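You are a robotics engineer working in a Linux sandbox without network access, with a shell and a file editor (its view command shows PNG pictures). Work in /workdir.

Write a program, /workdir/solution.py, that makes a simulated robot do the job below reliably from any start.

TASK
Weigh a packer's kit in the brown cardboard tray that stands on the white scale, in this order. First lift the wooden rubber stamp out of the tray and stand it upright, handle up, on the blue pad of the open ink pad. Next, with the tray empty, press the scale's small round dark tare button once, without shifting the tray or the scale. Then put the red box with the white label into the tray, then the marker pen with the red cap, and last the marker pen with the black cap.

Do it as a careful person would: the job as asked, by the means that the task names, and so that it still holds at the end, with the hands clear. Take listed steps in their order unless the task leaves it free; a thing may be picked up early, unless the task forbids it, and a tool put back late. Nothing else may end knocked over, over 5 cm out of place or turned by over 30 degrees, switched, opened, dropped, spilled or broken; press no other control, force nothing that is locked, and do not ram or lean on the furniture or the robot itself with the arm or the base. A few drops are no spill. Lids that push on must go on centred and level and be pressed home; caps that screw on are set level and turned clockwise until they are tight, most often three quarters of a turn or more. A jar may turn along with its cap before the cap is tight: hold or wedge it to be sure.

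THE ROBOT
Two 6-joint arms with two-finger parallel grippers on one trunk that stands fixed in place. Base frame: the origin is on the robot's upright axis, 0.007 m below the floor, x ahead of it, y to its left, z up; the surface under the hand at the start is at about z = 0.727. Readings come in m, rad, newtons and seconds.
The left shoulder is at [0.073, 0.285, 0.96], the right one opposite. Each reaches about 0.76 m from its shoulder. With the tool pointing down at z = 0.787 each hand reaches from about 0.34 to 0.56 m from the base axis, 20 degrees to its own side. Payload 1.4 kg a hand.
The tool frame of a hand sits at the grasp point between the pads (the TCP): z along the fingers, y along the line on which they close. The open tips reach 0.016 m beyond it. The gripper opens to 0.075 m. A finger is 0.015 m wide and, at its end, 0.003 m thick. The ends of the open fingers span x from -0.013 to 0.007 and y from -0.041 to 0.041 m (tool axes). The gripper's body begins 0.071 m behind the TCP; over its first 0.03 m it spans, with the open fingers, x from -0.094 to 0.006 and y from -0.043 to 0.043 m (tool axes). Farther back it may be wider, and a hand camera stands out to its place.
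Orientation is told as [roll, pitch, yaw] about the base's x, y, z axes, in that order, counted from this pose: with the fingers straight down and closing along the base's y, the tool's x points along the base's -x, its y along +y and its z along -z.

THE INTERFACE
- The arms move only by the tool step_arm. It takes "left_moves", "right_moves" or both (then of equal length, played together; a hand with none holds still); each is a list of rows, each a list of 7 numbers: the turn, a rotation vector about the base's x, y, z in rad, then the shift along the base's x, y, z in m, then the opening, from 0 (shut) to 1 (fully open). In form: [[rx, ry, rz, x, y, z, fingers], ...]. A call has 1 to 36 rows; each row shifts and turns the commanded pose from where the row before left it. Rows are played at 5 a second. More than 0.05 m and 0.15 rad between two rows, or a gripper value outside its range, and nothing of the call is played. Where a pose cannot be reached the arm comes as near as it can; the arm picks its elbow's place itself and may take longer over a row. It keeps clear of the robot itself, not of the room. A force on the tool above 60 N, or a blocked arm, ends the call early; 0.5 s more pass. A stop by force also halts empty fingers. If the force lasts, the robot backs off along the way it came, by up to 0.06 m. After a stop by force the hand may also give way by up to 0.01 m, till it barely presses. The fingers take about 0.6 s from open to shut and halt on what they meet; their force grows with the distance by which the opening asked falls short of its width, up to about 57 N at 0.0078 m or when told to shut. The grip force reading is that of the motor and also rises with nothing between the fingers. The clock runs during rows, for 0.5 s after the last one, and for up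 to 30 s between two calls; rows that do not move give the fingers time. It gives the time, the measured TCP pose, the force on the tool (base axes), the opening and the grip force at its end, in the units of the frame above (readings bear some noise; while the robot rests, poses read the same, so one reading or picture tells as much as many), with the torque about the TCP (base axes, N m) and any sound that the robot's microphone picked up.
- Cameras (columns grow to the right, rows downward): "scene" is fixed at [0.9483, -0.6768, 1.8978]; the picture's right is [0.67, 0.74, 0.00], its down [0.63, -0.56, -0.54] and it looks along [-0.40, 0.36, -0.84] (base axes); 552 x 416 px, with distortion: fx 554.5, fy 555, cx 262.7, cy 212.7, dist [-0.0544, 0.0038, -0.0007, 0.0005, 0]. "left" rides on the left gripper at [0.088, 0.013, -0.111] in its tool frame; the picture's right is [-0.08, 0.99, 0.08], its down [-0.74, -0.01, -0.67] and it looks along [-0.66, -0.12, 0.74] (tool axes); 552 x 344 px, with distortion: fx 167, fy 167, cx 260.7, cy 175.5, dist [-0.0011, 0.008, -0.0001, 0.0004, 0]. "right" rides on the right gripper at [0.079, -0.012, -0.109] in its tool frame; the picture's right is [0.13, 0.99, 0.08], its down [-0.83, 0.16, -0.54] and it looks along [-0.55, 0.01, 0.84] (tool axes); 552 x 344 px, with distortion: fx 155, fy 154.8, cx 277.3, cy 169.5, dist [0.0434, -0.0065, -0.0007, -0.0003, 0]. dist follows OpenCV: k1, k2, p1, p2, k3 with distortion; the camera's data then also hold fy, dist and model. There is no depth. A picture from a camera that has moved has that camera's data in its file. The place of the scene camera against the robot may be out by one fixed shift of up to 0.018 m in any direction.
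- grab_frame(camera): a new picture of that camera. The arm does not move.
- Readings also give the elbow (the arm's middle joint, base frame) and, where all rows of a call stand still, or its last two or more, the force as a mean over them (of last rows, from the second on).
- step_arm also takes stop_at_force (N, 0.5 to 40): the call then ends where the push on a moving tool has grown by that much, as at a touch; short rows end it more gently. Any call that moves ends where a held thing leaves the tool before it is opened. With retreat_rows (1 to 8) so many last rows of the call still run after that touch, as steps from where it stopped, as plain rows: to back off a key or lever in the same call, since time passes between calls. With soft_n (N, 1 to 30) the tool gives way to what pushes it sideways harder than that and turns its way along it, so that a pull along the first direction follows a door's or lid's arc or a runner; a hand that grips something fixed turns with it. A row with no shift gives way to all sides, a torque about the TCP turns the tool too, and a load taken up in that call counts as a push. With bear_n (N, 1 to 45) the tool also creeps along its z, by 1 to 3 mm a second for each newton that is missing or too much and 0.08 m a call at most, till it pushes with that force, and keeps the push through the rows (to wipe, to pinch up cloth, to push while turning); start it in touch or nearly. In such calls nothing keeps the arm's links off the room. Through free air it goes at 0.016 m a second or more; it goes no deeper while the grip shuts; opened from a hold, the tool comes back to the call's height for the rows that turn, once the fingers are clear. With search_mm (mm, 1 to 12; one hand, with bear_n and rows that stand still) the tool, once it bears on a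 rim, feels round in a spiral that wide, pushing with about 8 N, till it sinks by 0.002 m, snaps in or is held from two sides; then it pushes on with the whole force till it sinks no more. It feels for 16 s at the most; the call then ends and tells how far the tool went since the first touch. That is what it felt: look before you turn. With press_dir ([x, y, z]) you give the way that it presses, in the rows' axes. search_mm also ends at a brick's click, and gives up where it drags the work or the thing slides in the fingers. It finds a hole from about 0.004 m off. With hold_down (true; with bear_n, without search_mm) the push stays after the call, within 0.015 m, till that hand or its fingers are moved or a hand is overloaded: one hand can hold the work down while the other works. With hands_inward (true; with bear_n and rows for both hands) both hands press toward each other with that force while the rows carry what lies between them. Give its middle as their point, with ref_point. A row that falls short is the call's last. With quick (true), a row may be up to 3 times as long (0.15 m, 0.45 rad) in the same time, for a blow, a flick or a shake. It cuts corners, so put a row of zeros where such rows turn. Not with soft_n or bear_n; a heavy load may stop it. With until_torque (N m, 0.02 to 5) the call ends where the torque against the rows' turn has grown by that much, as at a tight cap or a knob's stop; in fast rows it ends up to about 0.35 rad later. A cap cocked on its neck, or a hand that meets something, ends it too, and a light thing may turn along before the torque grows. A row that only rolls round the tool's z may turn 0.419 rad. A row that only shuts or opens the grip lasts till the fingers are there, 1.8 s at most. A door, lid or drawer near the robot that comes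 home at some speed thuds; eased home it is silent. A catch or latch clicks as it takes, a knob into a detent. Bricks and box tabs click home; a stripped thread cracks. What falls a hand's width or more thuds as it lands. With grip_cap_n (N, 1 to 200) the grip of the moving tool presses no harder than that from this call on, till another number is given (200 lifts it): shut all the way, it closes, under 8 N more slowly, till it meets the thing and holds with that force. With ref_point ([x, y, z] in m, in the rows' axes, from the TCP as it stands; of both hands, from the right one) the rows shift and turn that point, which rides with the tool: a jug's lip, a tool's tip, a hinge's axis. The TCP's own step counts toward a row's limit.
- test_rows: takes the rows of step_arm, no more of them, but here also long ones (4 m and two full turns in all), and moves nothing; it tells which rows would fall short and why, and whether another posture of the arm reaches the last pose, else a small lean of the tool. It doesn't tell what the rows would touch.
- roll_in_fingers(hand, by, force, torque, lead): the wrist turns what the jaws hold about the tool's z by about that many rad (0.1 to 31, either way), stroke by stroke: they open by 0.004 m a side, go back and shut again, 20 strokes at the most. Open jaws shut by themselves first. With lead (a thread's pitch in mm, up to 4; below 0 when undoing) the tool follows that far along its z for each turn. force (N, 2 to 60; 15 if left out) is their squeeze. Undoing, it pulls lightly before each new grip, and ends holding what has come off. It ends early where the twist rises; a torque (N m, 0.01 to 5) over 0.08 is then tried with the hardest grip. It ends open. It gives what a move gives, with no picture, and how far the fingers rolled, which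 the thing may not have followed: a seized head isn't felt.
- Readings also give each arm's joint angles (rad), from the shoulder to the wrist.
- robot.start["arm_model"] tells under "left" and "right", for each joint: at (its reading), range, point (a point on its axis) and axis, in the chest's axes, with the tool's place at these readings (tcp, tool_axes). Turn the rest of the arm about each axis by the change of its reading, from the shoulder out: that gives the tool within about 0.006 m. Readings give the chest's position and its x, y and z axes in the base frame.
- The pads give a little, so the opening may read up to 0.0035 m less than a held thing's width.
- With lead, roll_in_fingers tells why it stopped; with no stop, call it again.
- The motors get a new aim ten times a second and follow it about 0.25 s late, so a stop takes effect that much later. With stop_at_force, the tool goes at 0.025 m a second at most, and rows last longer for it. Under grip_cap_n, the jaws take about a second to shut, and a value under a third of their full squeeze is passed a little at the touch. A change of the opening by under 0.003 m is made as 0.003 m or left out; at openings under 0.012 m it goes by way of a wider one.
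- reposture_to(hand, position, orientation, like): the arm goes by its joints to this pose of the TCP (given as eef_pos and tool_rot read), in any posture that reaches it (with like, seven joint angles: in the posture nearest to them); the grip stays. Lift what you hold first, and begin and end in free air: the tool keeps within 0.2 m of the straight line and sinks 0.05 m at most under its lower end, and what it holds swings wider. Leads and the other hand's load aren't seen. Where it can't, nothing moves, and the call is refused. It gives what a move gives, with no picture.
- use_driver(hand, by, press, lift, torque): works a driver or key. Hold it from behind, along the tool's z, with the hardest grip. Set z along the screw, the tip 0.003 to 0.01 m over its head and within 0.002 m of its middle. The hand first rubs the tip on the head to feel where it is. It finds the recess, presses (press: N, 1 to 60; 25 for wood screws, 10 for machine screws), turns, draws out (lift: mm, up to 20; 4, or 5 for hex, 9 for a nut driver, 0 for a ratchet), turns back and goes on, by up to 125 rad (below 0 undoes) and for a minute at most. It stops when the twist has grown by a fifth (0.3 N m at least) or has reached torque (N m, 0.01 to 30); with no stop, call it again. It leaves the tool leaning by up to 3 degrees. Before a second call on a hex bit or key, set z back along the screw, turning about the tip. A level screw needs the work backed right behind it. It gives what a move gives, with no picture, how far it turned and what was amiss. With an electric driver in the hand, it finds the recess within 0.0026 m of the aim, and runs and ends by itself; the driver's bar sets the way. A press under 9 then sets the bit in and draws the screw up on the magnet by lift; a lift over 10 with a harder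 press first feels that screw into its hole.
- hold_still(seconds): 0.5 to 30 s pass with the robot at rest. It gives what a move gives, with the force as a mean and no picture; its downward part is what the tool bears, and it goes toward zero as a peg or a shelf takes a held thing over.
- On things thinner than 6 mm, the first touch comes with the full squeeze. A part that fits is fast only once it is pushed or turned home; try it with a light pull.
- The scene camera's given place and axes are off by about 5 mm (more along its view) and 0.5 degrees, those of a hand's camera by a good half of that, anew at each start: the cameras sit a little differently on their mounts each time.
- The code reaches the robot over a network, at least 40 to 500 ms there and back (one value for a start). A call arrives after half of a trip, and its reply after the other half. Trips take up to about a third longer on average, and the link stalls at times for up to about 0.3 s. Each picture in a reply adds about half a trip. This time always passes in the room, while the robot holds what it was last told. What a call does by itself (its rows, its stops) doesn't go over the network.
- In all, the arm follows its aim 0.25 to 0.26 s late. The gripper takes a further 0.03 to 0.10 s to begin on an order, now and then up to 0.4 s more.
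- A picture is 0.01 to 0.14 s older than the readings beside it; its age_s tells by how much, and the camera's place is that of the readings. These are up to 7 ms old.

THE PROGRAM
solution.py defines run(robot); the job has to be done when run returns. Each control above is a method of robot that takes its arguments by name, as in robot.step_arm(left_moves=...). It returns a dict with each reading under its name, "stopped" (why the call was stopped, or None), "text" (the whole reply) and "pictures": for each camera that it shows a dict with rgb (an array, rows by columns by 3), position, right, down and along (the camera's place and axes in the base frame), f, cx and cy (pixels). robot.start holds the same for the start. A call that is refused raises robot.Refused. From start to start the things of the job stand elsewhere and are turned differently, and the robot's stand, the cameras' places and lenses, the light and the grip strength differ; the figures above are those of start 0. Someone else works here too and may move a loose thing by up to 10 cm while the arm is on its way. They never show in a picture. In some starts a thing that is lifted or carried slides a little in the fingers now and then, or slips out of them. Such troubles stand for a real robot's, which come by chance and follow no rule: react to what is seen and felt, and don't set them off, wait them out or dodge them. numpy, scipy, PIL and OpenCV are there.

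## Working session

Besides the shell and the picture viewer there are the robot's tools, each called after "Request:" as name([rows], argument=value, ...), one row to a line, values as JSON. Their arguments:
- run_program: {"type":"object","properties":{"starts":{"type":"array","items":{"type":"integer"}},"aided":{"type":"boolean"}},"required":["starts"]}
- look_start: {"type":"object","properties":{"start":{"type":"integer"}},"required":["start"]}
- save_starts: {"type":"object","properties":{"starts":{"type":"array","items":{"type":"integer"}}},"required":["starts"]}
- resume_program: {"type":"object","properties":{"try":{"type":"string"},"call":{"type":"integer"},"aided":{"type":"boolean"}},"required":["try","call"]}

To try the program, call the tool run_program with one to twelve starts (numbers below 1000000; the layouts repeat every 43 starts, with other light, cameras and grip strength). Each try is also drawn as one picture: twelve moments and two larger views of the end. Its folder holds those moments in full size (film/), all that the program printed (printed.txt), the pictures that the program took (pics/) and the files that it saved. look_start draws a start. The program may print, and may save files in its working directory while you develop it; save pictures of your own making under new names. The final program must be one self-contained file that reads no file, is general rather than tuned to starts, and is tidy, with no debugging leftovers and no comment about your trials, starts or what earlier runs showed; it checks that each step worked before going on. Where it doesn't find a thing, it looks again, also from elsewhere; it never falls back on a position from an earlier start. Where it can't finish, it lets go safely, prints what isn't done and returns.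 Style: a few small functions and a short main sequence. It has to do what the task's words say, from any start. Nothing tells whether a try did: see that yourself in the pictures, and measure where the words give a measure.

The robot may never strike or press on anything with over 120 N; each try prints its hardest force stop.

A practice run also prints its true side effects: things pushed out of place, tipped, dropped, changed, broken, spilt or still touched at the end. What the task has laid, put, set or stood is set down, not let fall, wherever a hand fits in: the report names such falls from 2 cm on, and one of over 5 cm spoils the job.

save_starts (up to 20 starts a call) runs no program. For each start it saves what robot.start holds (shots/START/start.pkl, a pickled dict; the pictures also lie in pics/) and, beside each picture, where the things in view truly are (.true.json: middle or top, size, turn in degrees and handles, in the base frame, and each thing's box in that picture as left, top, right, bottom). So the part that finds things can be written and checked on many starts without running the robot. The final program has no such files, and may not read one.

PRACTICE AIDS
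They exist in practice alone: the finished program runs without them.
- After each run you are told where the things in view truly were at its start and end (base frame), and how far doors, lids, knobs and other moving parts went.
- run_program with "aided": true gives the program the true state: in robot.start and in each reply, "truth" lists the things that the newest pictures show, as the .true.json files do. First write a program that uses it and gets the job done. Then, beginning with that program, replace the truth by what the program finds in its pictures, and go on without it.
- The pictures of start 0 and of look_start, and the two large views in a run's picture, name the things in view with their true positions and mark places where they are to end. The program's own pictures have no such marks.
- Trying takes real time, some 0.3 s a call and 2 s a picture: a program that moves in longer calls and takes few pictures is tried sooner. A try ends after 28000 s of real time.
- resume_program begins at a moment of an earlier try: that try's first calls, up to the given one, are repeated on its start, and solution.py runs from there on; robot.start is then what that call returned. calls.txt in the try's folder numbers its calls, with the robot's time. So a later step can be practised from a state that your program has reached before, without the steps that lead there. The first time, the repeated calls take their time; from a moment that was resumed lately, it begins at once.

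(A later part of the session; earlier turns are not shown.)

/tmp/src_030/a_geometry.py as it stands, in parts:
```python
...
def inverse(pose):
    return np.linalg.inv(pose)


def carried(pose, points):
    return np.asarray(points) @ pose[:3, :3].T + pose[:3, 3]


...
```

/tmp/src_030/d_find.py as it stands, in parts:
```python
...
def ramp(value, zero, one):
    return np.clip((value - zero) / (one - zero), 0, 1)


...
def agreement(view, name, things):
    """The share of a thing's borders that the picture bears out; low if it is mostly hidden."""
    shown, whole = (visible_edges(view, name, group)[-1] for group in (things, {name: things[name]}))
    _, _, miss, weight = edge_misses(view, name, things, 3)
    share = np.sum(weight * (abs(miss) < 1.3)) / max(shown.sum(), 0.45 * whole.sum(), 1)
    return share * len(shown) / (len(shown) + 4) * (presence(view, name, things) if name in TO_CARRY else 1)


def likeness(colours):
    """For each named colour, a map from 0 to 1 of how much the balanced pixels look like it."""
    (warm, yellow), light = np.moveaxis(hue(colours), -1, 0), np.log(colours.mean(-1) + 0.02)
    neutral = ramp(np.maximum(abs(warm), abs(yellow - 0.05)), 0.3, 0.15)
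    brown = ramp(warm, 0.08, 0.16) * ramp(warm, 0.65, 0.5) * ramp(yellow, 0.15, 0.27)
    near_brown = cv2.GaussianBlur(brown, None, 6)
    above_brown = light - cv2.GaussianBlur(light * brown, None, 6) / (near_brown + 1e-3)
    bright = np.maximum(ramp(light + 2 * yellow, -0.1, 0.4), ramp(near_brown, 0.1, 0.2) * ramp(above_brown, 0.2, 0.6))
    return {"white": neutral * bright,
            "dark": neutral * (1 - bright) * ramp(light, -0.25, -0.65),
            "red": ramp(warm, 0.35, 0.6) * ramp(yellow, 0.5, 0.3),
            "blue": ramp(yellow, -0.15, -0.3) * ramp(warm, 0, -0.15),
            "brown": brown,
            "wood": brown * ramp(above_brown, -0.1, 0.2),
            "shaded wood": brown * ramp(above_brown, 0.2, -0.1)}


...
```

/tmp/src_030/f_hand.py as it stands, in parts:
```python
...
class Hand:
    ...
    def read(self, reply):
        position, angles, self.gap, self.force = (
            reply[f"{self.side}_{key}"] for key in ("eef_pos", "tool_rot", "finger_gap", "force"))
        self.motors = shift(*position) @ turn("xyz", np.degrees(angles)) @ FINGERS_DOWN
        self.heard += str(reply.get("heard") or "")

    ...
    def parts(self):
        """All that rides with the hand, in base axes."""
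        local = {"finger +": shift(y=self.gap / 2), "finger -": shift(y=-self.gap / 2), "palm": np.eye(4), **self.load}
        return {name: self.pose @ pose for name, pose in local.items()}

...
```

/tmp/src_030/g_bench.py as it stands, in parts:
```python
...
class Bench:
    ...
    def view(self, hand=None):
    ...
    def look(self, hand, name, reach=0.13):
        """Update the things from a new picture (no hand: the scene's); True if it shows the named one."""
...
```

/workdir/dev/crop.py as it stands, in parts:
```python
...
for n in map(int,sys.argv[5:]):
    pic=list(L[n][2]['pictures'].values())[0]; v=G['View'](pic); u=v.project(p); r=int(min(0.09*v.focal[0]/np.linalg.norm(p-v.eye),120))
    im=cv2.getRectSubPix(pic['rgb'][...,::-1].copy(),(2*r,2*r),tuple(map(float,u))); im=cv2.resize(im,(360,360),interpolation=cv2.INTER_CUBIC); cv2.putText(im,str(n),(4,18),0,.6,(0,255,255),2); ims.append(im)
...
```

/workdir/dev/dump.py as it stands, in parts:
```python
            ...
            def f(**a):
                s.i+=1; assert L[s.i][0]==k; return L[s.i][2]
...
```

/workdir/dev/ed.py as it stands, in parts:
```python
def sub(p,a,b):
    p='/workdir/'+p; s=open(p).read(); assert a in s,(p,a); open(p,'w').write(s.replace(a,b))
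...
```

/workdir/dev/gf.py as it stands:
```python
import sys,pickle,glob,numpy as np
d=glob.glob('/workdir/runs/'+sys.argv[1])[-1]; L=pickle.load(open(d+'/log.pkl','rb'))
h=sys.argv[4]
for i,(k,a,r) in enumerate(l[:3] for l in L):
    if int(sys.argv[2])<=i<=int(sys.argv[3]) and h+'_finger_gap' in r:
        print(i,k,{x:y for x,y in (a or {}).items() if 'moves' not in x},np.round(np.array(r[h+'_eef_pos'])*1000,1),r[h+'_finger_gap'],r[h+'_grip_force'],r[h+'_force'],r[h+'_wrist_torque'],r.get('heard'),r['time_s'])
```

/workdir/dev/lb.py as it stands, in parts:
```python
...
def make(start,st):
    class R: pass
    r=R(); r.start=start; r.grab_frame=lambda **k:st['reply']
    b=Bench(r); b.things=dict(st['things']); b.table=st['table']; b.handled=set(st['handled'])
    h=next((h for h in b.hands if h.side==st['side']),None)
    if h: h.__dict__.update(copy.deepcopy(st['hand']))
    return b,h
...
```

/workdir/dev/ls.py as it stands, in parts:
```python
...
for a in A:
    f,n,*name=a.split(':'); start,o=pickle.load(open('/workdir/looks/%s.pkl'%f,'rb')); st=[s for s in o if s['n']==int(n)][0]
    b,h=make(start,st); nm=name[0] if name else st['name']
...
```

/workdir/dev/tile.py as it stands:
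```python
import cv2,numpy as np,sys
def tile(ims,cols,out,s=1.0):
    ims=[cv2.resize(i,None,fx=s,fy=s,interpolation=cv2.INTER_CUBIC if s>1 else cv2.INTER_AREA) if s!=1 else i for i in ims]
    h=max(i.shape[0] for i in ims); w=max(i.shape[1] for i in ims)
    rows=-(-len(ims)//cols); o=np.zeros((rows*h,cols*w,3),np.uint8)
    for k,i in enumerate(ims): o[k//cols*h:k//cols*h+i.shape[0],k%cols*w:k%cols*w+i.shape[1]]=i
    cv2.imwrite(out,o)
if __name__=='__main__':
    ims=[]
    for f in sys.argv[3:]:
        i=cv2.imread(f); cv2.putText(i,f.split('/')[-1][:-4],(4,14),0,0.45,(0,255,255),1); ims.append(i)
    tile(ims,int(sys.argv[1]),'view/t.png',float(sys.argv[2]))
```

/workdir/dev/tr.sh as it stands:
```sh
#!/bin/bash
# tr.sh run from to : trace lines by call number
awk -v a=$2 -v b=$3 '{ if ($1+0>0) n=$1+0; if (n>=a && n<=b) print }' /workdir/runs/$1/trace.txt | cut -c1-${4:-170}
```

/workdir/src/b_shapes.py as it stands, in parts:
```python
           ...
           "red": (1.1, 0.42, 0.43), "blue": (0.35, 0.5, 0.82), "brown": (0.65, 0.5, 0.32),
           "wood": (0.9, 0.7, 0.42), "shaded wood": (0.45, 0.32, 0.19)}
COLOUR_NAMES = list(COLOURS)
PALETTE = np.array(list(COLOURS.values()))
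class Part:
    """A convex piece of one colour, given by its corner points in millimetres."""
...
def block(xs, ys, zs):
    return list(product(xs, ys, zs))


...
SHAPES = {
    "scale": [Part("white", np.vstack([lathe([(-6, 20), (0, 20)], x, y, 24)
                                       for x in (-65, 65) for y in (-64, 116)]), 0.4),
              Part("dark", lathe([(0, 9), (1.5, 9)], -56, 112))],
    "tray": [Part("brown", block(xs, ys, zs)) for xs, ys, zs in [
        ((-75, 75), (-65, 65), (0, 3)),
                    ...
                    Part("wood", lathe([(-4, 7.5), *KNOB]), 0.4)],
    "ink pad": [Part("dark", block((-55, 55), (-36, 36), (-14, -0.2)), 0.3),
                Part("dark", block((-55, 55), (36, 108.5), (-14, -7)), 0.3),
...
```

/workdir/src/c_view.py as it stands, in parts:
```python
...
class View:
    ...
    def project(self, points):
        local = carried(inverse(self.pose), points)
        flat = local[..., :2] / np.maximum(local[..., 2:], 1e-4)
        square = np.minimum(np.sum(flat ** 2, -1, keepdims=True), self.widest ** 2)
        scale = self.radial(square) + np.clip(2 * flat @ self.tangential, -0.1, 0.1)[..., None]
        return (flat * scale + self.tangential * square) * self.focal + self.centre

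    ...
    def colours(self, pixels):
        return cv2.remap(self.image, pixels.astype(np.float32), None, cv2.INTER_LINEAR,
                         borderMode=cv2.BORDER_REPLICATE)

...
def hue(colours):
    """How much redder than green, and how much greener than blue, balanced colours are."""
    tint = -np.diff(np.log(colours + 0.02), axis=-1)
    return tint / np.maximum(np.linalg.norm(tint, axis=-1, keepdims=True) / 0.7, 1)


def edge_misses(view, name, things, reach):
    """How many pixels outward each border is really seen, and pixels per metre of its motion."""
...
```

View /workdir/view/t.png

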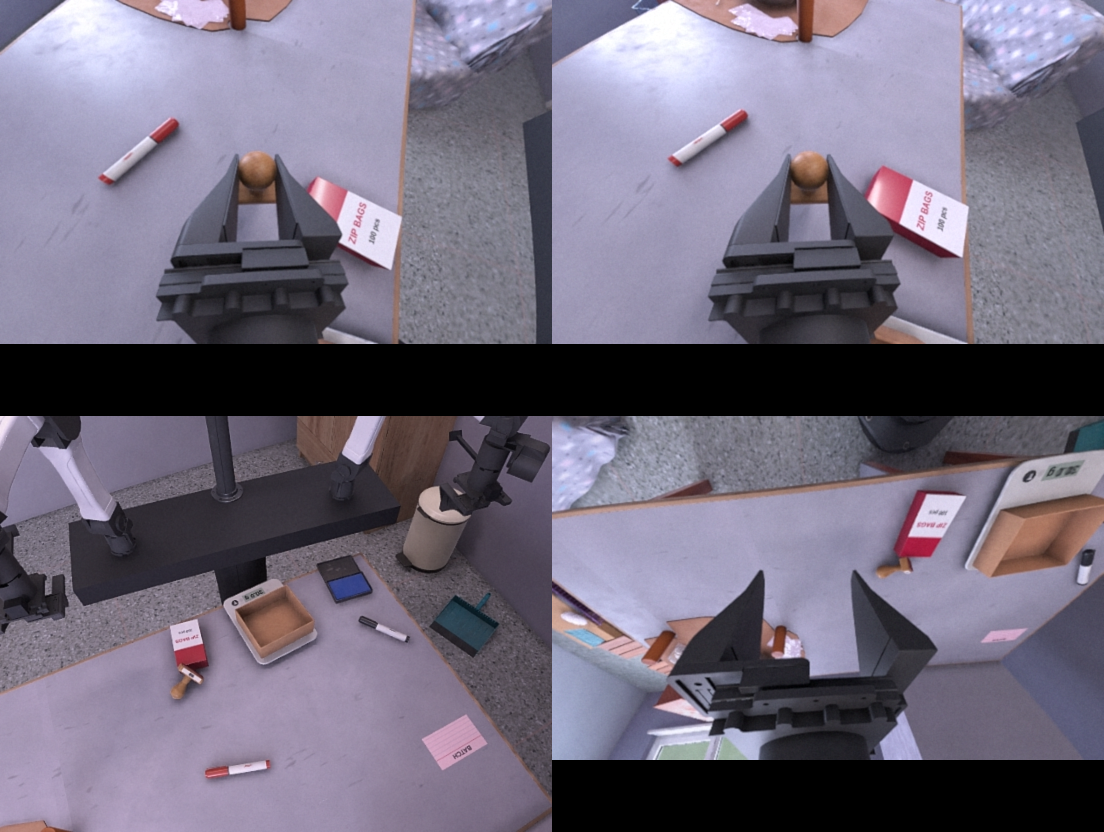

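```bash
cd /workdir; for r in runs/029_* runs/030_*; do echo -n "$(basename $r) "; grep -m1 "PLAN stamp" $r/trace.txt | sed -E "s/.*'\((.*)\)', array.*/[\1]/" | tr '\n' ' '; grep -E "look (left|right) ink pad" $r/trace.txt | sed -E 's/.* sta([0-9.]+).*\] /\1/; s/.*\] //' | sed -n '1p;$p' | tr '\n' ' '; echo; done; grep -h "truly" runs/030_start27/printed.txt | head -2 | cut -c1-200
```

```text
029_start1 [0 4 20|90 0 180] 0.75(-6 0 18|90 -0 177) 0.76(-3 0 14|90 -2 177) 
029_start11 [-1 0 18|165 30 180] 0.58(5 0 17|162 -26 -172) 0.60(5 -0 17|162 -26 -172) 
029_start14 [2 3 20|60 0 180] 0.75(-5 -0 19|60 -0 179) 0.69(-4 -1 19|61 -0 175) 
029_start17 [1 1 18|30 30 180] 0.54(7 -0 18|34 22 -165) 0.58(9 0 16|35 23 -166) 
029_start18 [-1 2 18|105 20 180] 0.75(5 -0 16|104 -4 -163) 0.78(6 -0 16|104 -4 -164) 
029_start20 [2 3 19|60 10 180] 0.72(-1 0 20|60 5 -172) 0.74(-1 -0 19|60 5 -172) 
029_start21 [-2 1 18|150 20 180] 0.60(2 0 19|148 -15 -171) 0.53(3 -0 19|148 -15 -171) 
029_start22 [1 -1 18|-45 30 180] 0.54(5 -0 16|-49 20 159) 0.55(5 -0 15|-48 20 161) 
029_start23 [-1 2 18|105 20 180] 0.76(3 0 17|104 -5 -162) 0.79(3 -0 17|104 -5 -162) 
029_start4 [2 2 18|45 20 180] 0.56(5 0 17|47 13 -168) 0.61(6 -0 17|47 13 -169) 
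029_start7 [-3 -2 20|-150 0 180] 0.62(-4 0 17|-149 1 -179) 0.61(-4 0 17|-149 1 -179) 
029_start9 [0 1 18|75 30 180] 0.71(10 0 13|77 7 -153) 0.67(10 0 13|77 7 -154) 
030_start24 [-4 1 20|165 0 180] 0.68(-5 1 19|165 1 -179) 0.74(-5 1 22|165 4 179) 
030_start25 [2 3 19|60 10 180] 0.83(1 -0 17|60 4 -173) 0.77(2 -0 16|61 3 -173) 
030_start26 [1 3 19|75 10 180] 0.80(-1 0 18|75 3 -172) 0.73(-1 0 17|75 2 -172) 
030_start27 [-0 0 18|105 40 180] 0.65(12 0 14|102 -9 -143) 0.69(12 0 14|101 -9 -143) 
030_start29 [3 -3 20|-45 -10 180] 0.49(-13 -0 22|-45 -9 -172) 0.41(-1 -1 18|-47 -22 -161) 
030_start31 [2 2 18|45 20 180] 0.78(3 -0 16|46 13 -167) 0.80(3 -0 16|46 13 -167) 
030_start32 [2 3 20|60 0 180] 0.81(-3 1 18|59 1 179) 0.74(-3 -0 18|60 -0 179) 
030_start37 [-3 3 20|135 0 180] 0.59(-5 -0 18|135 -0 179) 0.53(-6 -0 23|135 0 178) 
030_start38 [-1 4 20|105 0 180] 0.80(-2 -0 17|106 -0 179) 0.79(-2 -0 17|107 -1 179) 
030_start39 [-3 -2 19|-150 10 180] 0.56(-0 -0 21|-148 -8 175) 0.41(-0 -0 20|-148 -7 175) 
030_start40 [1 1 18|30 30 180] 0.60(7 -1 19|34 25 -164) 0.69(7 -1 19|34 25 -165) 
030_start41 [0 4 20|90 0 180] 0.71(-4 -0 17|91 0 177) 0.72(-3 -1 16|91 1 178) 
```

```bash
cd /workdir; for r in 029_start11 030_start27; do dev/tr.sh $r 3 40 200 | sed -E 's/ (tra|box|red|bla|sca)[0-9]\.[0-9]+//g'; done; python dev/gf.py 029_start11 22 36 left
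```

```text
3 look right tray True 0/1 ink0.95 sta0.78 (402 -177 744|80 -0 0) err[0.8 0.4 -1.0 -11.3 -10.8 3.1]
3 PLAN stamp ('right', '(-1 0 18|165 30 180)', array([16., 20., 22., 46.]))
6 look right stamp True 0/1 ink0.78 sta0.89 (402 -178 787|80 -0 0) err[-0.0 1.2 -1.1 -10.0 -13.4 2.8]
9 look right stamp True 2/5 0/2 ink0.83 sta0.71 (402 -178 787|80 -0 -0) err[0.1 1.0 -0.9 -10.4 -12.3 2.6]
12   crept [0.3 -0.1 0.2 -0.8 0.8 -0.9] F [-0.6, 0.6, 1.5]
14   fingers 0.0297 21.1 F [-1.5, 1.2, 1.7] t 33.9
17 look right ink pad True 2/5 1/2 ink0.46 sta0.58 (296 171 740|-104 -0 0) err[0.3 0.7 -0.3 -4.8 -18.5 -2.3] (5 0 17|162 -26 -172)
19 look right ink pad True 0/5 1/2 ink0.49 sta0.61 (297 169 740|-104 -0 0) err[0.8 0.6 -0.1 -3.3 -20.6 -2.3] (5 -0 17|162 -26 -172)
22 look right ink pad False 0/5 1/2 ink0.43 sta0.62 (297 169 740|-104 -0 0) err[1.1 1.9 0.1 1.5 -22.4 -0.7] (5 0 17|162 -26 -172)
24 look right ink pad True 0/5 0/2 ink0.66 sta0.60 (301 169 740|-104 0 -0) err[1.1 1.9 0.1 3.4 -21.9 -1.1] (5 -0 17|162 -26 -172)
27   crept [-0.3 -0.1 0.0 -1.2 -0.9 -1.3] F [-0.2, -0.3, 1.7]
31   fingers 0.0549 0.0 F [-0.6, -2.0, 2.0] t 77.0
36 look right stamp True 1/5 0/4 ink0.51 sta0.69 (298 176 779|74 -0 -0) err[0.5 0.6 -0.3 -2.1 -20.0 -3.1]
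38   fingers 0.075 0.1 F [0.2, -0.8, -2.8] t 90.2
40 look right scale True 0/1 (402 -178 744|80 0 -0) err[-0.2 0.6 -1.0 -9.0 -12.4 3.9]
3 look right tray True 1/4 ink0.94 (446 -191 743|91 -0 0) err[0.4 -2.6 -5.2 -8.9 1.3 5.9]
3 PLAN stamp ('right', '(-0 0 18|105 40 180)', array([17., 37.,  3.,  3.]))
6 look right stamp True 4/5 ink0.75 sta0.81 (447 -176 786|92 -0 0) err[3.4 -0.7 -3.5 -7.3 -2.9 9.1]
9 look right stamp True 4/5 0/2 ink0.88 sta0.66 (445 -178 786|92 -0 -0) err[3.3 -1.4 -3.6 -11.8 -2.6 9.5]
14   crept [-0.3 0.2 0.1 -1.1 -0.6 -0.1] F [0.0, -0.6, 1.6]
16   fingers 0.0294 25.2 F [1.1, 0.9, 1.6] t 35.0
19 look right ink pad True 2/5 0/2 ink0.77 sta0.65 (454 163 739|114 -0 0) err[2.4 -1.5 -3.7 -13.6 -2.1 3.9] (12 0 14|102 -9 -143)
22 look right ink pad True 0/5 0/2 ink0.69 sta0.69 (452 163 739|113 -0 0) err[2.4 -0.0 -3.7 -13.1 -2.2 3.8] (12 0 14|102 -9 -143)
25 look right ink pad True 4/5 1/2 ink0.65 sta0.68 (450 165 739|113 -0 0) err[2.5 -0.1 -4.1 -13.3 -2.7 3.4] (12 0 14|101 -9 -143)
28 look right ink pad True 2/5 1/2 ink0.55 sta0.69 (455 164 739|112 -0 -0) err[0.5 -2.4 -4.4 -16.8 -3.3 5.0] (12 0 14|101 -9 -143)
30   crept [-0.2 0.0 0.2 -0.6 -1.1 -0.2] F [-0.4, 0.2, 1.7]
34   fingers 0.0549 0.1 F [-4.0, -3.9, 1.1] t 75.9
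40 look right stamp True 0/1 ink0.69 sta0.82 (463 167 778|113 -0 -0) err[1.6 1.0 -5.0 -6.2 -0.1 2.4]
23 step_arm {} [298.2 462.8 976.5] 0.075 0.0 [-3.1, -2.3, -0.3] [0.06, -0.03, 0.06] None 62.3
25 step_arm {} [298.2 462.8 976.5] 0.075 0.1 [-3.6, -1.6, -1.7] [0.07, -0.03, 0.05] None 70.2
26 step_arm {} [298.2 462.8 976.5] 0.075 0.0 [-2.5, -2.6, -1.7] [0.09, -0.01, 0.01] None 71.2
27 step_arm {} [298.2 462.8 976.5] 0.075 0.0 [-2.8, -3.3, -1.1] [0.06, -0.01, 0.0] None 72.2
28 step_arm {} [298.2 462.8 976.5] 0.075 0.1 [-2.7, -3.6, -2.0] [0.07, -0.03, 0.03] None 73.2
29 step_arm {} [298.2 462.8 976.5] 0.075 0.1 [-2.5, -2.3, -1.5] [0.07, 0.01, -0.03] None 74.2
30 step_arm {} [298.2 462.8 976.5] 0.075 0.0 [-3.3, -3.0, -1.6] [0.04, -0.02, 0.03] None 76.0
31 hold_still {'seconds': 0.5} [298.2 462.8 976.5] 0.075 0.0 [-3.4, -2.4, -1.6] [0.07, -0.05, 0.01] None 77.0
32 step_arm {} [298.2 462.8 976.5] 0.075 0.0 [-3.1, -2.1, -1.0] [0.07, -0.01, -0.01] None 78.2
33 step_arm {} [298.2 462.8 976.5] 0.075 0.0 [-3.8, -1.3, -1.9] [0.05, -0.01, 0.06] None 79.3
34 step_arm {} [298.2 462.8 976.5] 0.075 0.1 [-3.3, -2.4, -1.4] [0.08, -0.04, 0.01] None 80.5
35 step_arm {} [298.2 462.8 976.5] 0.075 0.1 [-2.3, -2.7, -1.4] [0.1, -0.02, 0.03] None 81.9
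```

```bash
cd /workdir; export OMP_NUM_THREADS=1 OPENBLAS_NUM_THREADS=1; python dev/replay.py 029_start11 17 24 > /dev/null; cp view/t.png view/a.png; python dev/replay.py 030_start27 19 28 >/dev/null; python -c "
import cv2,numpy as np
cv2.imwrite('view/t.png',np.vstack([cv2.imread('view/a.png'),cv2.imread('view/t.png')]))"
```

```text
(no output)
```

View /workdir/view/t.png

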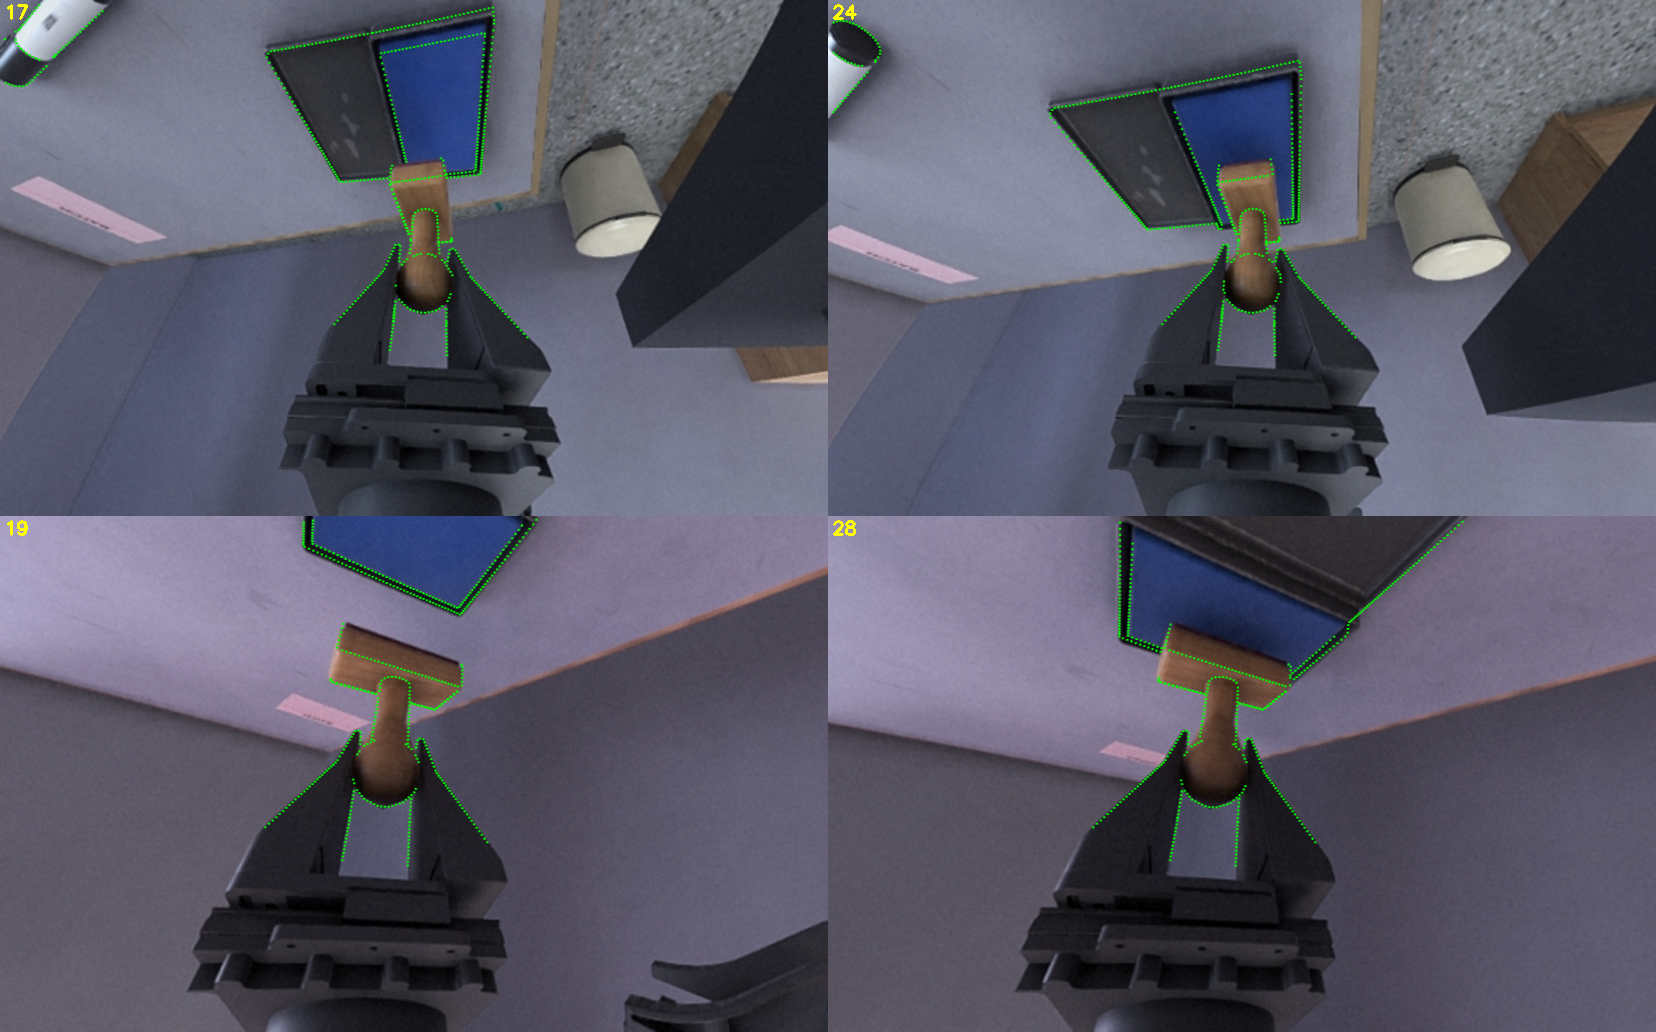

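```bash
cd /workdir/dev; cat dump.py lb.py lib1.py; ls ../looks | wc -l
```

```text
"""dump.py rundir...: store the inputs of every look"""
import sys,pickle,glob,copy,os,io,contextlib,numpy as np
for a in sys.argv[1:]:
  for d in glob.glob('/workdir/runs/'+a):
    L=pickle.load(open(d+'/log.pkl','rb'))
    class R:
        Refused=type('Refused',(Exception,),{}); start=L[0][2]; i=0
        def __getattr__(s,k):
            def f(**a):
                s.i+=1; assert L[s.i][0]==k; return L[s.i][2]
            return f
    r=R(); G={'_SHOW':lambda *a:0}; exec(compile(open(d+'/solution.py').read(),'sol','exec'),G)
    look=G['Bench'].look; out=[]
    def w(b,hand,name,*a,**k):
        st=dict(n=r.i+1,things=dict(b.things),table=b.table,handled=set(b.handled),name=name,args=a,side=hand and hand.side,
                hand=hand and {k:copy.deepcopy(getattr(hand,k)) for k in('motors','error','mount','given_mount','gap','load')},reply=L[r.i+1][2])
        ok=look(b,hand,name,*a,**k); st['ok']=ok; st['after']=hand and hand.error.copy(); st['things_after']=dict(b.things); out.append(st); return ok
    G['Bench'].look=w
    with contextlib.redirect_stdout(io.StringIO()): G['run'](r)
    pickle.dump((L[0][2],out),open('/workdir/looks/'+os.path.basename(d)+'.pkl','wb')); print(d,len(out))
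"""lb.py sigma every: perturbed-look benchmark"""
import sys,pickle,glob,copy,time,numpy as np
from multiprocessing import Pool
exec(''.join(open(f).read() for f in sorted(glob.glob('/workdir/src/*.py'))))
sig=float(sys.argv[1]); every=int(sys.argv[2]); pat=sys.argv[3] if len(sys.argv)>3 else '*'
def make(start,st):
    class R: pass
    r=R(); r.start=start; r.grab_frame=lambda **k:st['reply']
    b=Bench(r); b.things=dict(st['things']); b.table=st['table']; b.handled=set(st['handled'])
    h=next((h for h in b.hands if h.side==st['side']),None)
    if h: h.__dict__.update(copy.deepcopy(st['hand']))
    return b,h
def one(a):
    f,start,st=a
    if not st['side']: return
    rng=np.random.default_rng(st['n']); b,h=make(start,st); n=st['name']
    h.error=h.error+sig*rng.normal(size=6)*[.03,.03,.03,.008,.008,.006]
    t=time.process_time(); ok=b.look(h,n,*st['args']); t=time.process_time()-t
    ref=inverse(twisted(h.motors,st['after']))@st['things_after'][n]; got=inverse(h.pose)@b.things[n]
    d=np.linalg.norm((inverse(ref)-inverse(got))[:3,3])*1000
    if (ok!=st['ok'] or (ok and d>4)) and np.linalg.norm(ref[:3,3])<.2: print(f[-14:-4],st['n'],n,'was',st['ok'],'now',ok,'%.1f'%d,flush=True)
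    return (ok,d,t) if np.linalg.norm(ref[:3,3])<.2 else None
if __name__=='__main__':
    jobs=[(f,s,st) for f in sorted(glob.glob('/workdir/looks/'+pat+'.pkl')) for s,o in [pickle.load(open(f,'rb'))] for st in o][::every]
    R=np.array([r for r in Pool(2).map(one,jobs,1) if r])
    print(len(R),'unseen',(R[:,0]==0).sum(),'off>4',((R[:,0]==1)&(R[:,1]>4)).sum(),'median',np.median(R[:,1]),'time',R[:,2].mean())
from lib0 import *
import glob
for f in sorted(glob.glob('/workdir/src/*.py')): exec(compile(open(f).read(),f,'exec'),globals())
def true_things(T):
    o={}
    def P(c,yaw): return shift(*c)@turn('z',yaw)
    if 'tray' in T: t=T['tray']; o['tray']=P([*t['centre'][:2],t['foot_top_z'][0]],t['yaw'])
    if 'scale' in T: t=T['scale']; o['scale']=P([*t['centre'][:2],t['foot_top_z'][1]],t['yaw']+180)@shift(y=-.026)
    if 'blue' in T: o['ink pad']=P(T['blue']['top'],T['blue']['yaw'])
    for k in ('stamp','box','red pen','black pen'):
        if k in T: o[k]=P(T[k]['centre'],T[k]['yaw'])
    return o
def hand_things(tool,gap): return {'finger +':tool@shift(y=gap/2),'finger -':tool@shift(y=-gap/2),'palm':tool}
def tool_of(r,h):
    p,R=pose(r,h); return pose_of(p,R)
def draw(view,things,rgb,s=2,names=None,reach=None):
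    im=cv2.resize(rgb[...,::-1],None,fx=s,fy=s,interpolation=cv2.INTER_CUBIC)
    for n in names or things:
        for u in view.project(visible_edges(view,n,things)[0]):
            cv2.circle(im,tuple(np.round(((u+.5)*s-.5)*8).astype(int)),5,(0,255,0),-1,cv2.LINE_AA,3)
    return im
def fit_group(view,things,names,pivot,sig,reaches=(24,16,10,6,4,3,2,2),extra=()):
    """move the named things rigidly; returns the 4x4 motion"""
    M=np.eye(4); base=shift(*pivot); tw=np.zeros(6); things=dict(things); orig=dict(things)
    for reach in reaches:
        E=[edge_misses(view,n,things,reach) for n in names]
        p,g,m,w=(np.concatenate(c) for c in zip(*E))
        J=np.hstack([np.cross(p-pivot-tw[3:],g),g]); d=np.zeros(6); Pi=np.diag(1/np.array(sig)**2)
        for _ in range(5):
            ww=w/(1+((m-J@d)/(reach/4))**2)
            d=np.linalg.solve((J.T*ww)@J+Pi,(J.T*ww)@m-Pi@tw)
        tw=twist_between(base,twisted(twisted(base,tw),d)); M=twisted(base,tw)@inverse(base)
        for n in [*names,*extra]: things[n]=M@orig[n]
    return M,np.sqrt(np.sum(ww*(m-J@d)**2)/ww.sum()),ww.sum()
22
```

```bash
cd /workdir/dev; export OMP_NUM_THREADS=1 OPENBLAS_NUM_THREADS=1; mkdir -p ../looks/old; mv ../looks/*.pkl ../looks/old/; (python dump.py '029_*' > /tmp/d1.txt 2>&1 &) ; python dump.py '030_*' > /tmp/d2.txt 2>&1; sleep 20; cat /tmp/d1.txt /tmp/d2.txt | wc -l
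```

```text
Still running in the background as job /tmp/bash_jobs.1000/ac2f3428eb64 (pid 9001).
```

```bash
cd /workdir/dev; cat /tmp/d1.txt /tmp/d2.txt | tail -30; ls ../looks; pgrep -af dump.py
```

```text
029_start1.pkl
029_start11.pkl
029_start14.pkl
029_start17.pkl
029_start18.pkl
029_start20.pkl
029_start22.pkl
029_start23.pkl
029_start4.pkl
029_start7.pkl
030_start24.pkl
030_start25.pkl
030_start26.pkl
030_start32.pkl
030_start37.pkl
030_start38.pkl
030_start39.pkl
030_start40.pkl
030_start41.pkl
old
```

```bash
cd /workdir/dev; export OMP_NUM_THREADS=1 OPENBLAS_NUM_THREADS=1; while pgrep -f dump.py >/dev/null; do sleep 5; done; cat > ip.py <<'E'
import sys; A=sys.argv[1:]; sys.argv=['',0,1]
exec(open('/workdir/dev/lb.py').read().split('def one')[0])
def one(f):
    start,o=pickle.load(open(f,'rb')); out=f[-15:-4]
    for tr in map(float,A):
        prev=None; out+=' |'
        for st in [s for s in o if s['name']=='ink pad'][:4]:
            for p in SHAPES['ink pad'][:2]: p.trust=tr
            b,h=make(start,st)
            if prev: b.things=prev[0].things; h.error=prev[1].error; h.load=prev[1].load
            ok=b.look(h,'ink pad'); prev=b,h
            for p in SHAPES['ink pad'][:2]: p.trust=0
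            out+=' %.2f%s'%(agreement(b.view(h)[0],'ink pad',{**b.things,**h.parts()}),' ' if ok else '!')
        out+=str(((inverse(b.things['ink pad'])@h.parts()['stamp'])[:3,3]*1000).round())
    return out
for l in Pool(2).imap(one,sorted(glob.glob('/workdir/looks/*.pkl'))): print(l,flush=True)
E
timeout 400 python ip.py 0.3 0.08
```

```text
/029_start1 | 0.92  0.89  0.86  0.80 [-1.  1. 58.] | 0.92  0.89  0.87  0.81 [-1.  1. 58.]
029_start11 | 0.36  0.40  0.09! 0.66 [ 1. -5. 59.] | 0.45  0.40! 0.00! 0.69 [ 0. -4. 59.]
029_start14 | 0.92  0.94  0.92  0.92 [ 0.  1. 57.] | 0.93  0.94  0.92  0.92 [ 0.  1. 57.]
029_start17 | 0.90  0.82  0.88  0.90 [-1. -1. 57.] | 0.90  0.82  0.88  0.89 [-1. -1. 57.]
029_start18 | 0.77  0.67  0.61  0.54 [ 2. -1. 59.] | 0.76  0.67  0.62  0.54 [ 2. -1. 58.]
029_start20 | 0.80  0.72  0.67  0.62 [ 0. -0. 60.] | 0.80  0.72  0.67  0.61 [ 1. -0. 60.]
029_start21 | 0.75  0.71  0.81  0.77 [-1. -2. 60.] | 0.74  0.72  0.81  0.77 [-1. -2. 60.]
029_start22 | 0.83  0.67  0.72  0.84 [ 2. -1. 57.] | 0.83  0.66  0.74  0.82 [ 1. -1. 56.]
029_start23 | 0.92  0.87  0.83  0.64 [ 1. -1. 60.] | 0.92  0.89  0.82  0.69 [ 1. -1. 60.]
/029_start4 | 0.87  0.87  0.79  0.77 [ 2.  1. 59.] | 0.87  0.88  0.79  0.74 [ 2.  1. 59.]
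/029_start7 | 0.89  0.76  0.73  0.81 [-1. -1. 56.] | 0.91  0.79  0.76  0.82 [-1. -1. 57.]
/029_start9 | 0.91  0.84  0.85  0.79 [-0.  3. 55.] | 0.92  0.89  0.86  0.80 [ 0.  3. 55.]
030_start24 | 0.95  0.91  0.88  0.93 [-1. -0. 59.] | 0.94  0.93  0.87  0.92 [-2. -0. 61.]
Still running in the background as job /tmp/bash_jobs.1000/17c8a7b6e360 (pid 9387).
```

```bash
cd /workdir/dev; export OMP_NUM_THREADS=1 OPENBLAS_NUM_THREADS=1; cat > ip2.py <<'E'
import sys; A=sys.argv[1:]; sys.argv=['',0,1]
exec(open('/workdir/dev/lb.py').read().split('def one')[0])
from tile import tile
start,o=pickle.load(open('/workdir/looks/%s.pkl'%A[0],'rb')); ims=[]
for n in A[1:]:
    st=[s for s in o if s['n']==int(n)][0]; b,h=make(start,st); b.things=st['things_after']; h.error=st['after']; v=b.view(h)[0]; T={**b.things,**h.parts()}
    P=b.things['ink pad']; c=v.colours(v.project(carried(P,[(0.03,0,0),(-0.03,0,0),(0,.07,-.007),(0,.13,-.014),(0,-.0335,0)]))[None])[0]; print(c.round(2).tolist(),hue(c).round(2).tolist())
    p,g,m,w=edge_misses(v,'ink pad',T,8); rgb=list(st['reply']['pictures'].values())[0]['rgb']; s=4; im=cv2.resize(rgb[...,::-1],None,fx=s,fy=s,interpolation=cv2.INTER_CUBIC)
    U=v.project(p); V=v.project(p+g/np.sum(g*g,1,keepdims=True)*m[:,None])
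    for u,u2,ww in zip(U,V,w): cv2.line(im,tuple(((u+.5)*s).astype(int)),tuple(((u2+.5)*s).astype(int)),(0,int(255*min(ww*2,1)),255-int(255*min(ww*2,1))),1)
    lo=np.maximum((U.min(0)-15)*s,0).astype(int); hi=((U.max(0)+15)*s).astype(int); ims.append(im[lo[1]:hi[1],lo[0]:hi[0]])
print(hue(PALETTE[4]))
tile(ims,2,'/workdir/view/t.png')
E
python ip2.py 029_start11 17 22; python - <<'E'
import json,glob
for i in (11,27,1):
    f=glob.glob('/workdir/shots/%d/**/*scene*.true.json'%i,recursive=True)[0]; t=json.load(open(f))
    print([(x.get('name'),x.get('size')) for x in (t if isinstance(t,list) else t['things']) if 'pad' in str(x.get('name'))])
E
tail -11 /tmp/bash_jobs.1000/17c8a7b6e360/stdout
```

```text
[[0.25999999046325684, 0.44999998807907104, 0.8500000238418579], [0.38999998569488525, 0.5099999904632568, 0.8299999833106995], [0.5899999737739563, 0.5799999833106995, 0.550000011920929], [1.0, 1.0099999904632568, 1.0], [0.10000000149011612, 0.10999999940395355, 0.1599999964237213]] [[-0.46000000834465027, -0.5299999713897705], [-0.25999999046325684, -0.47999998927116394], [0.019999999552965164, 0.05000000074505806], [-0.009999999776482582, 0.009999999776482582], [-0.07000000029802322, -0.3400000035762787]]
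[[0.25, 0.4399999976158142, 0.800000011920929], [1.1799999475479126, 0.9100000262260437, 0.6000000238418579], [0.49000000953674316, 0.47999998927116394, 0.46000000834465027], [1.0, 1.0, 1.0], [0.5099999904632568, 0.5, 0.4699999988079071]] [[-0.46000000834465027, -0.5299999713897705], [0.25, 0.4099999964237213], [0.019999999552965164, 0.03999999910593033], [-0.0, 0.0], [0.009999999776482582, 0.05000000074505806]]
[-0.34032581 -0.47957308]
[('ink pad', [0.096, 0.058]), ('ink pad', [0.11, 0.144, 0.016])]
[('ink pad', [0.096, 0.058]), ('ink pad', [0.11, 0.144, 0.016])]
[('ink pad', [0.096, 0.058]), ('ink pad', [0.11, 0.144, 0.016])]
029_start14 | 0.92  0.94  0.92  0.92 [ 0.  1. 57.] | 0.93  0.94  0.92  0.92 [ 0.  1. 57.]
029_start17 | 0.90  0.82  0.88  0.90 [-1. -1. 57.] | 0.90  0.82  0.88  0.89 [-1. -1. 57.]
029_start18 | 0.77  0.67  0.61  0.54 [ 2. -1. 59.] | 0.76  0.67  0.62  0.54 [ 2. -1. 58.]
029_start20 | 0.80  0.72  0.67  0.62 [ 0. -0. 60.] | 0.80  0.72  0.67  0.61 [ 1. -0. 60.]
029_start21 | 0.75  0.71  0.81  0.77 [-1. -2. 60.] | 0.74  0.72  0.81  0.77 [-1. -2. 60.]
029_start22 | 0.83  0.67  0.72  0.84 [ 2. -1. 57.] | 0.83  0.66  0.74  0.82 [ 1. -1. 56.]
029_start23 | 0.92  0.87  0.83  0.64 [ 1. -1. 60.] | 0.92  0.89  0.82  0.69 [ 1. -1. 60.]
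/029_start4 | 0.87  0.87  0.79  0.77 [ 2.  1. 59.] | 0.87  0.88  0.79  0.74 [ 2.  1. 59.]
/029_start7 | 0.89  0.76  0.73  0.81 [-1. -1. 56.] | 0.91  0.79  0.76  0.82 [-1. -1. 57.]
/029_start9 | 0.91  0.84  0.85  0.79 [-0.  3. 55.] | 0.92  0.89  0.86  0.80 [ 0.  3. 55.]
030_start24 | 0.95  0.91  0.88  0.93 [-1. -0. 59.] | 0.94  0.93  0.87  0.92 [-2. -0. 61.]
```

View /workdir/view/t.png

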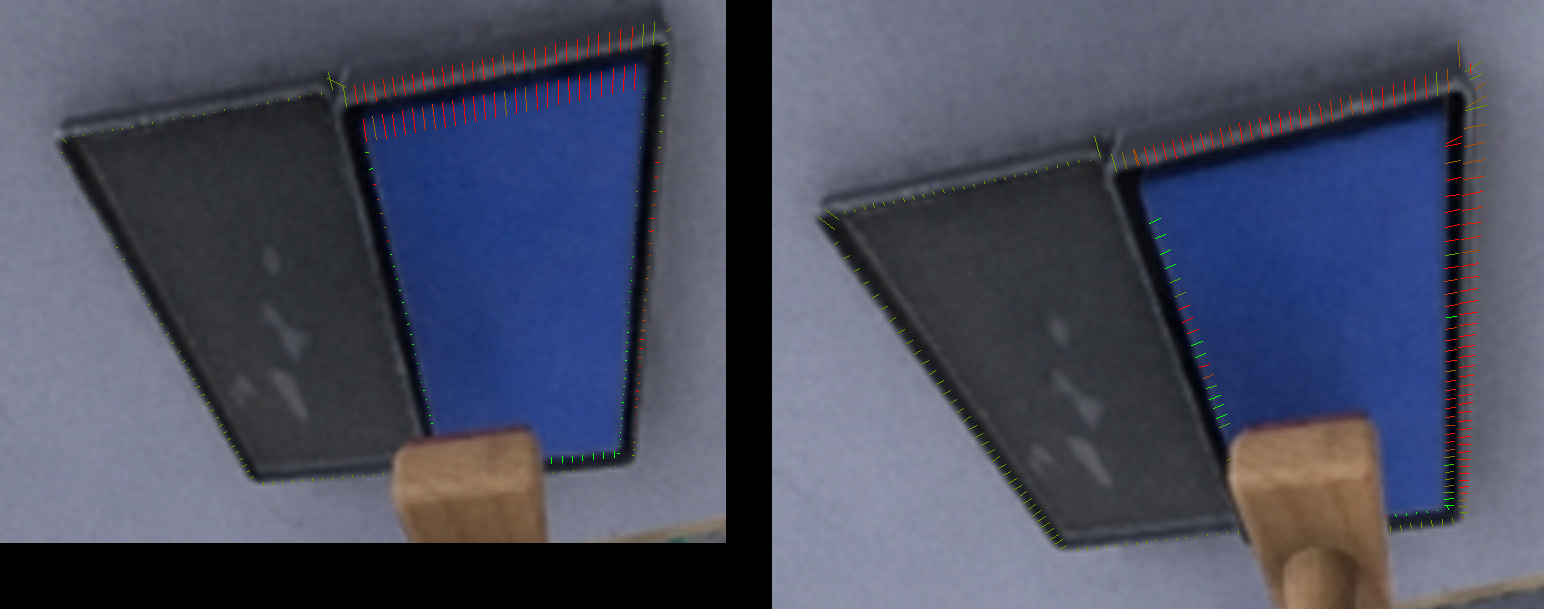

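```bash
cd /workdir/dev; export OMP_NUM_THREADS=1 OPENBLAS_NUM_THREADS=1; while pgrep -f ip.py >/dev/null; do sleep 3; done; tail -11 /tmp/bash_jobs.1000/17c8a7b6e360/stdout | cut -c1-55; python - <<'E'
from ed import *
sub('src/b_shapes.py','"shaded wood": (0.45, 0.32, 0.19)}','"shaded wood": (0.45, 0.32, 0.19), "inky": (0.26, 0.28, 0.36)}')
sub('src/b_shapes.py','Part("dark", block((-55, 55)','Part("inky", block((-55, 55)')
sub('src/d_find.py','''    return {"white": neutral * bright,
            "dark": neutral * (1 - bright) * ramp(light, -0.25, -0.65),
''','''    dark = neutral * (1 - bright) * ramp(light, -0.25, -0.65)
    return {"white": neutral * bright, "dark": dark, "inky": dark,
''')
E
timeout 400 python ip.py 0.3
```

```text
030_start25 | 0.82  0.78  0.70  0.74 [ 2.  1. 58.] | 0.
030_start26 | 0.80  0.63  0.73  0.70 [-1.  1. 59.] | 0.
030_start27 | 0.86  0.76  0.67  0.47 [ 3.  8. 57.] | 0.
030_start29 | 0.88  0.87  0.81  0.82 [-10.   7.  62.] |
030_start31 | 0.81  0.71  0.68  0.62 [ 0. -0. 59.] | 0.
030_start32 | 0.92  0.89  0.88  0.90 [ 1. -1. 56.] | 0.
030_start37 | 0.67  0.73  0.74  0.71 [-4.  2. 63.] | 0.
030_start38 | 0.87  0.86  0.79  0.84 [-0. -0. 61.] | 0.
030_start39 | 0.95  0.92  0.91  0.90 [-0.  1. 58.] | 0.
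030_start40 | 0.70  0.72  0.76  0.75 [ 1. -1. 56.] | 0.
030_start41 | 0.93  0.91  0.82  0.87 [ 1. -0. 58.] | 0.
/029_start1 | 0.94  0.94  0.90  0.94 [-1.  1. 58.]
029_start11 | 0.80  0.73  0.75  0.91 [ 1. -5. 59.]
029_start14 | 0.94  0.93  0.93  0.92 [-0.  1. 57.]
029_start17 | 0.93  0.94  0.90  0.73 [-7. -0. 57.]
029_start18 | 0.93  0.94  0.67  0.52 [  3. -13.  57.]
029_start20 | 0.95  0.93  0.95  0.95 [ 1. -0. 60.]
029_start21 | 0.95  0.95  0.95  0.94 [-1. -2. 59.]
029_start22 | 0.96  0.95  0.94  0.85 [ 2. -1. 56.]
029_start23 | 0.96  0.94  0.92  0.85 [ 1. -1. 60.]
/029_start4 | 0.93  0.95  0.95  0.95 [ 2.  1. 59.]
/029_start7 | 0.94  0.94  0.94  0.94 [-1. -1. 56.]
/029_start9 | 0.90  0.92  0.88  0.80 [-0.  3. 54.]
030_start24 | 0.93  0.94  0.91  0.95 [-1.  0. 60.]
030_start25 | 0.89  0.88  0.88  0.87 [ 2.  1. 58.]
030_start26 | 0.97  0.93  0.96  0.90 [-1.  1. 59.]
030_start27 | 0.91  0.87  0.76  0.61 [ 4. 10. 57.]
030_start29 | 0.92  0.92  0.92  0.86 [-1. -0. 56.]
030_start31 | 0.92  0.96  0.95  0.95 [ 0. -0. 59.]
030_start32 | 0.93  0.92  0.92  0.92 [ 1. -1. 56.]
030_start37 | 0.90  0.91  0.91  0.89 [-4.  2. 63.]
030_start38 | 0.92  0.94  0.85  0.92 [-0. -0. 61.]
030_start39 | 0.93  0.93  0.92  0.94 [-0.  1. 58.]
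030_start40 | 0.91  0.93  0.90  0.84 [ 1. -2. 56.]
030_start41 | 0.94  0.92  0.87  0.94 [ 1. -1. 58.]
```

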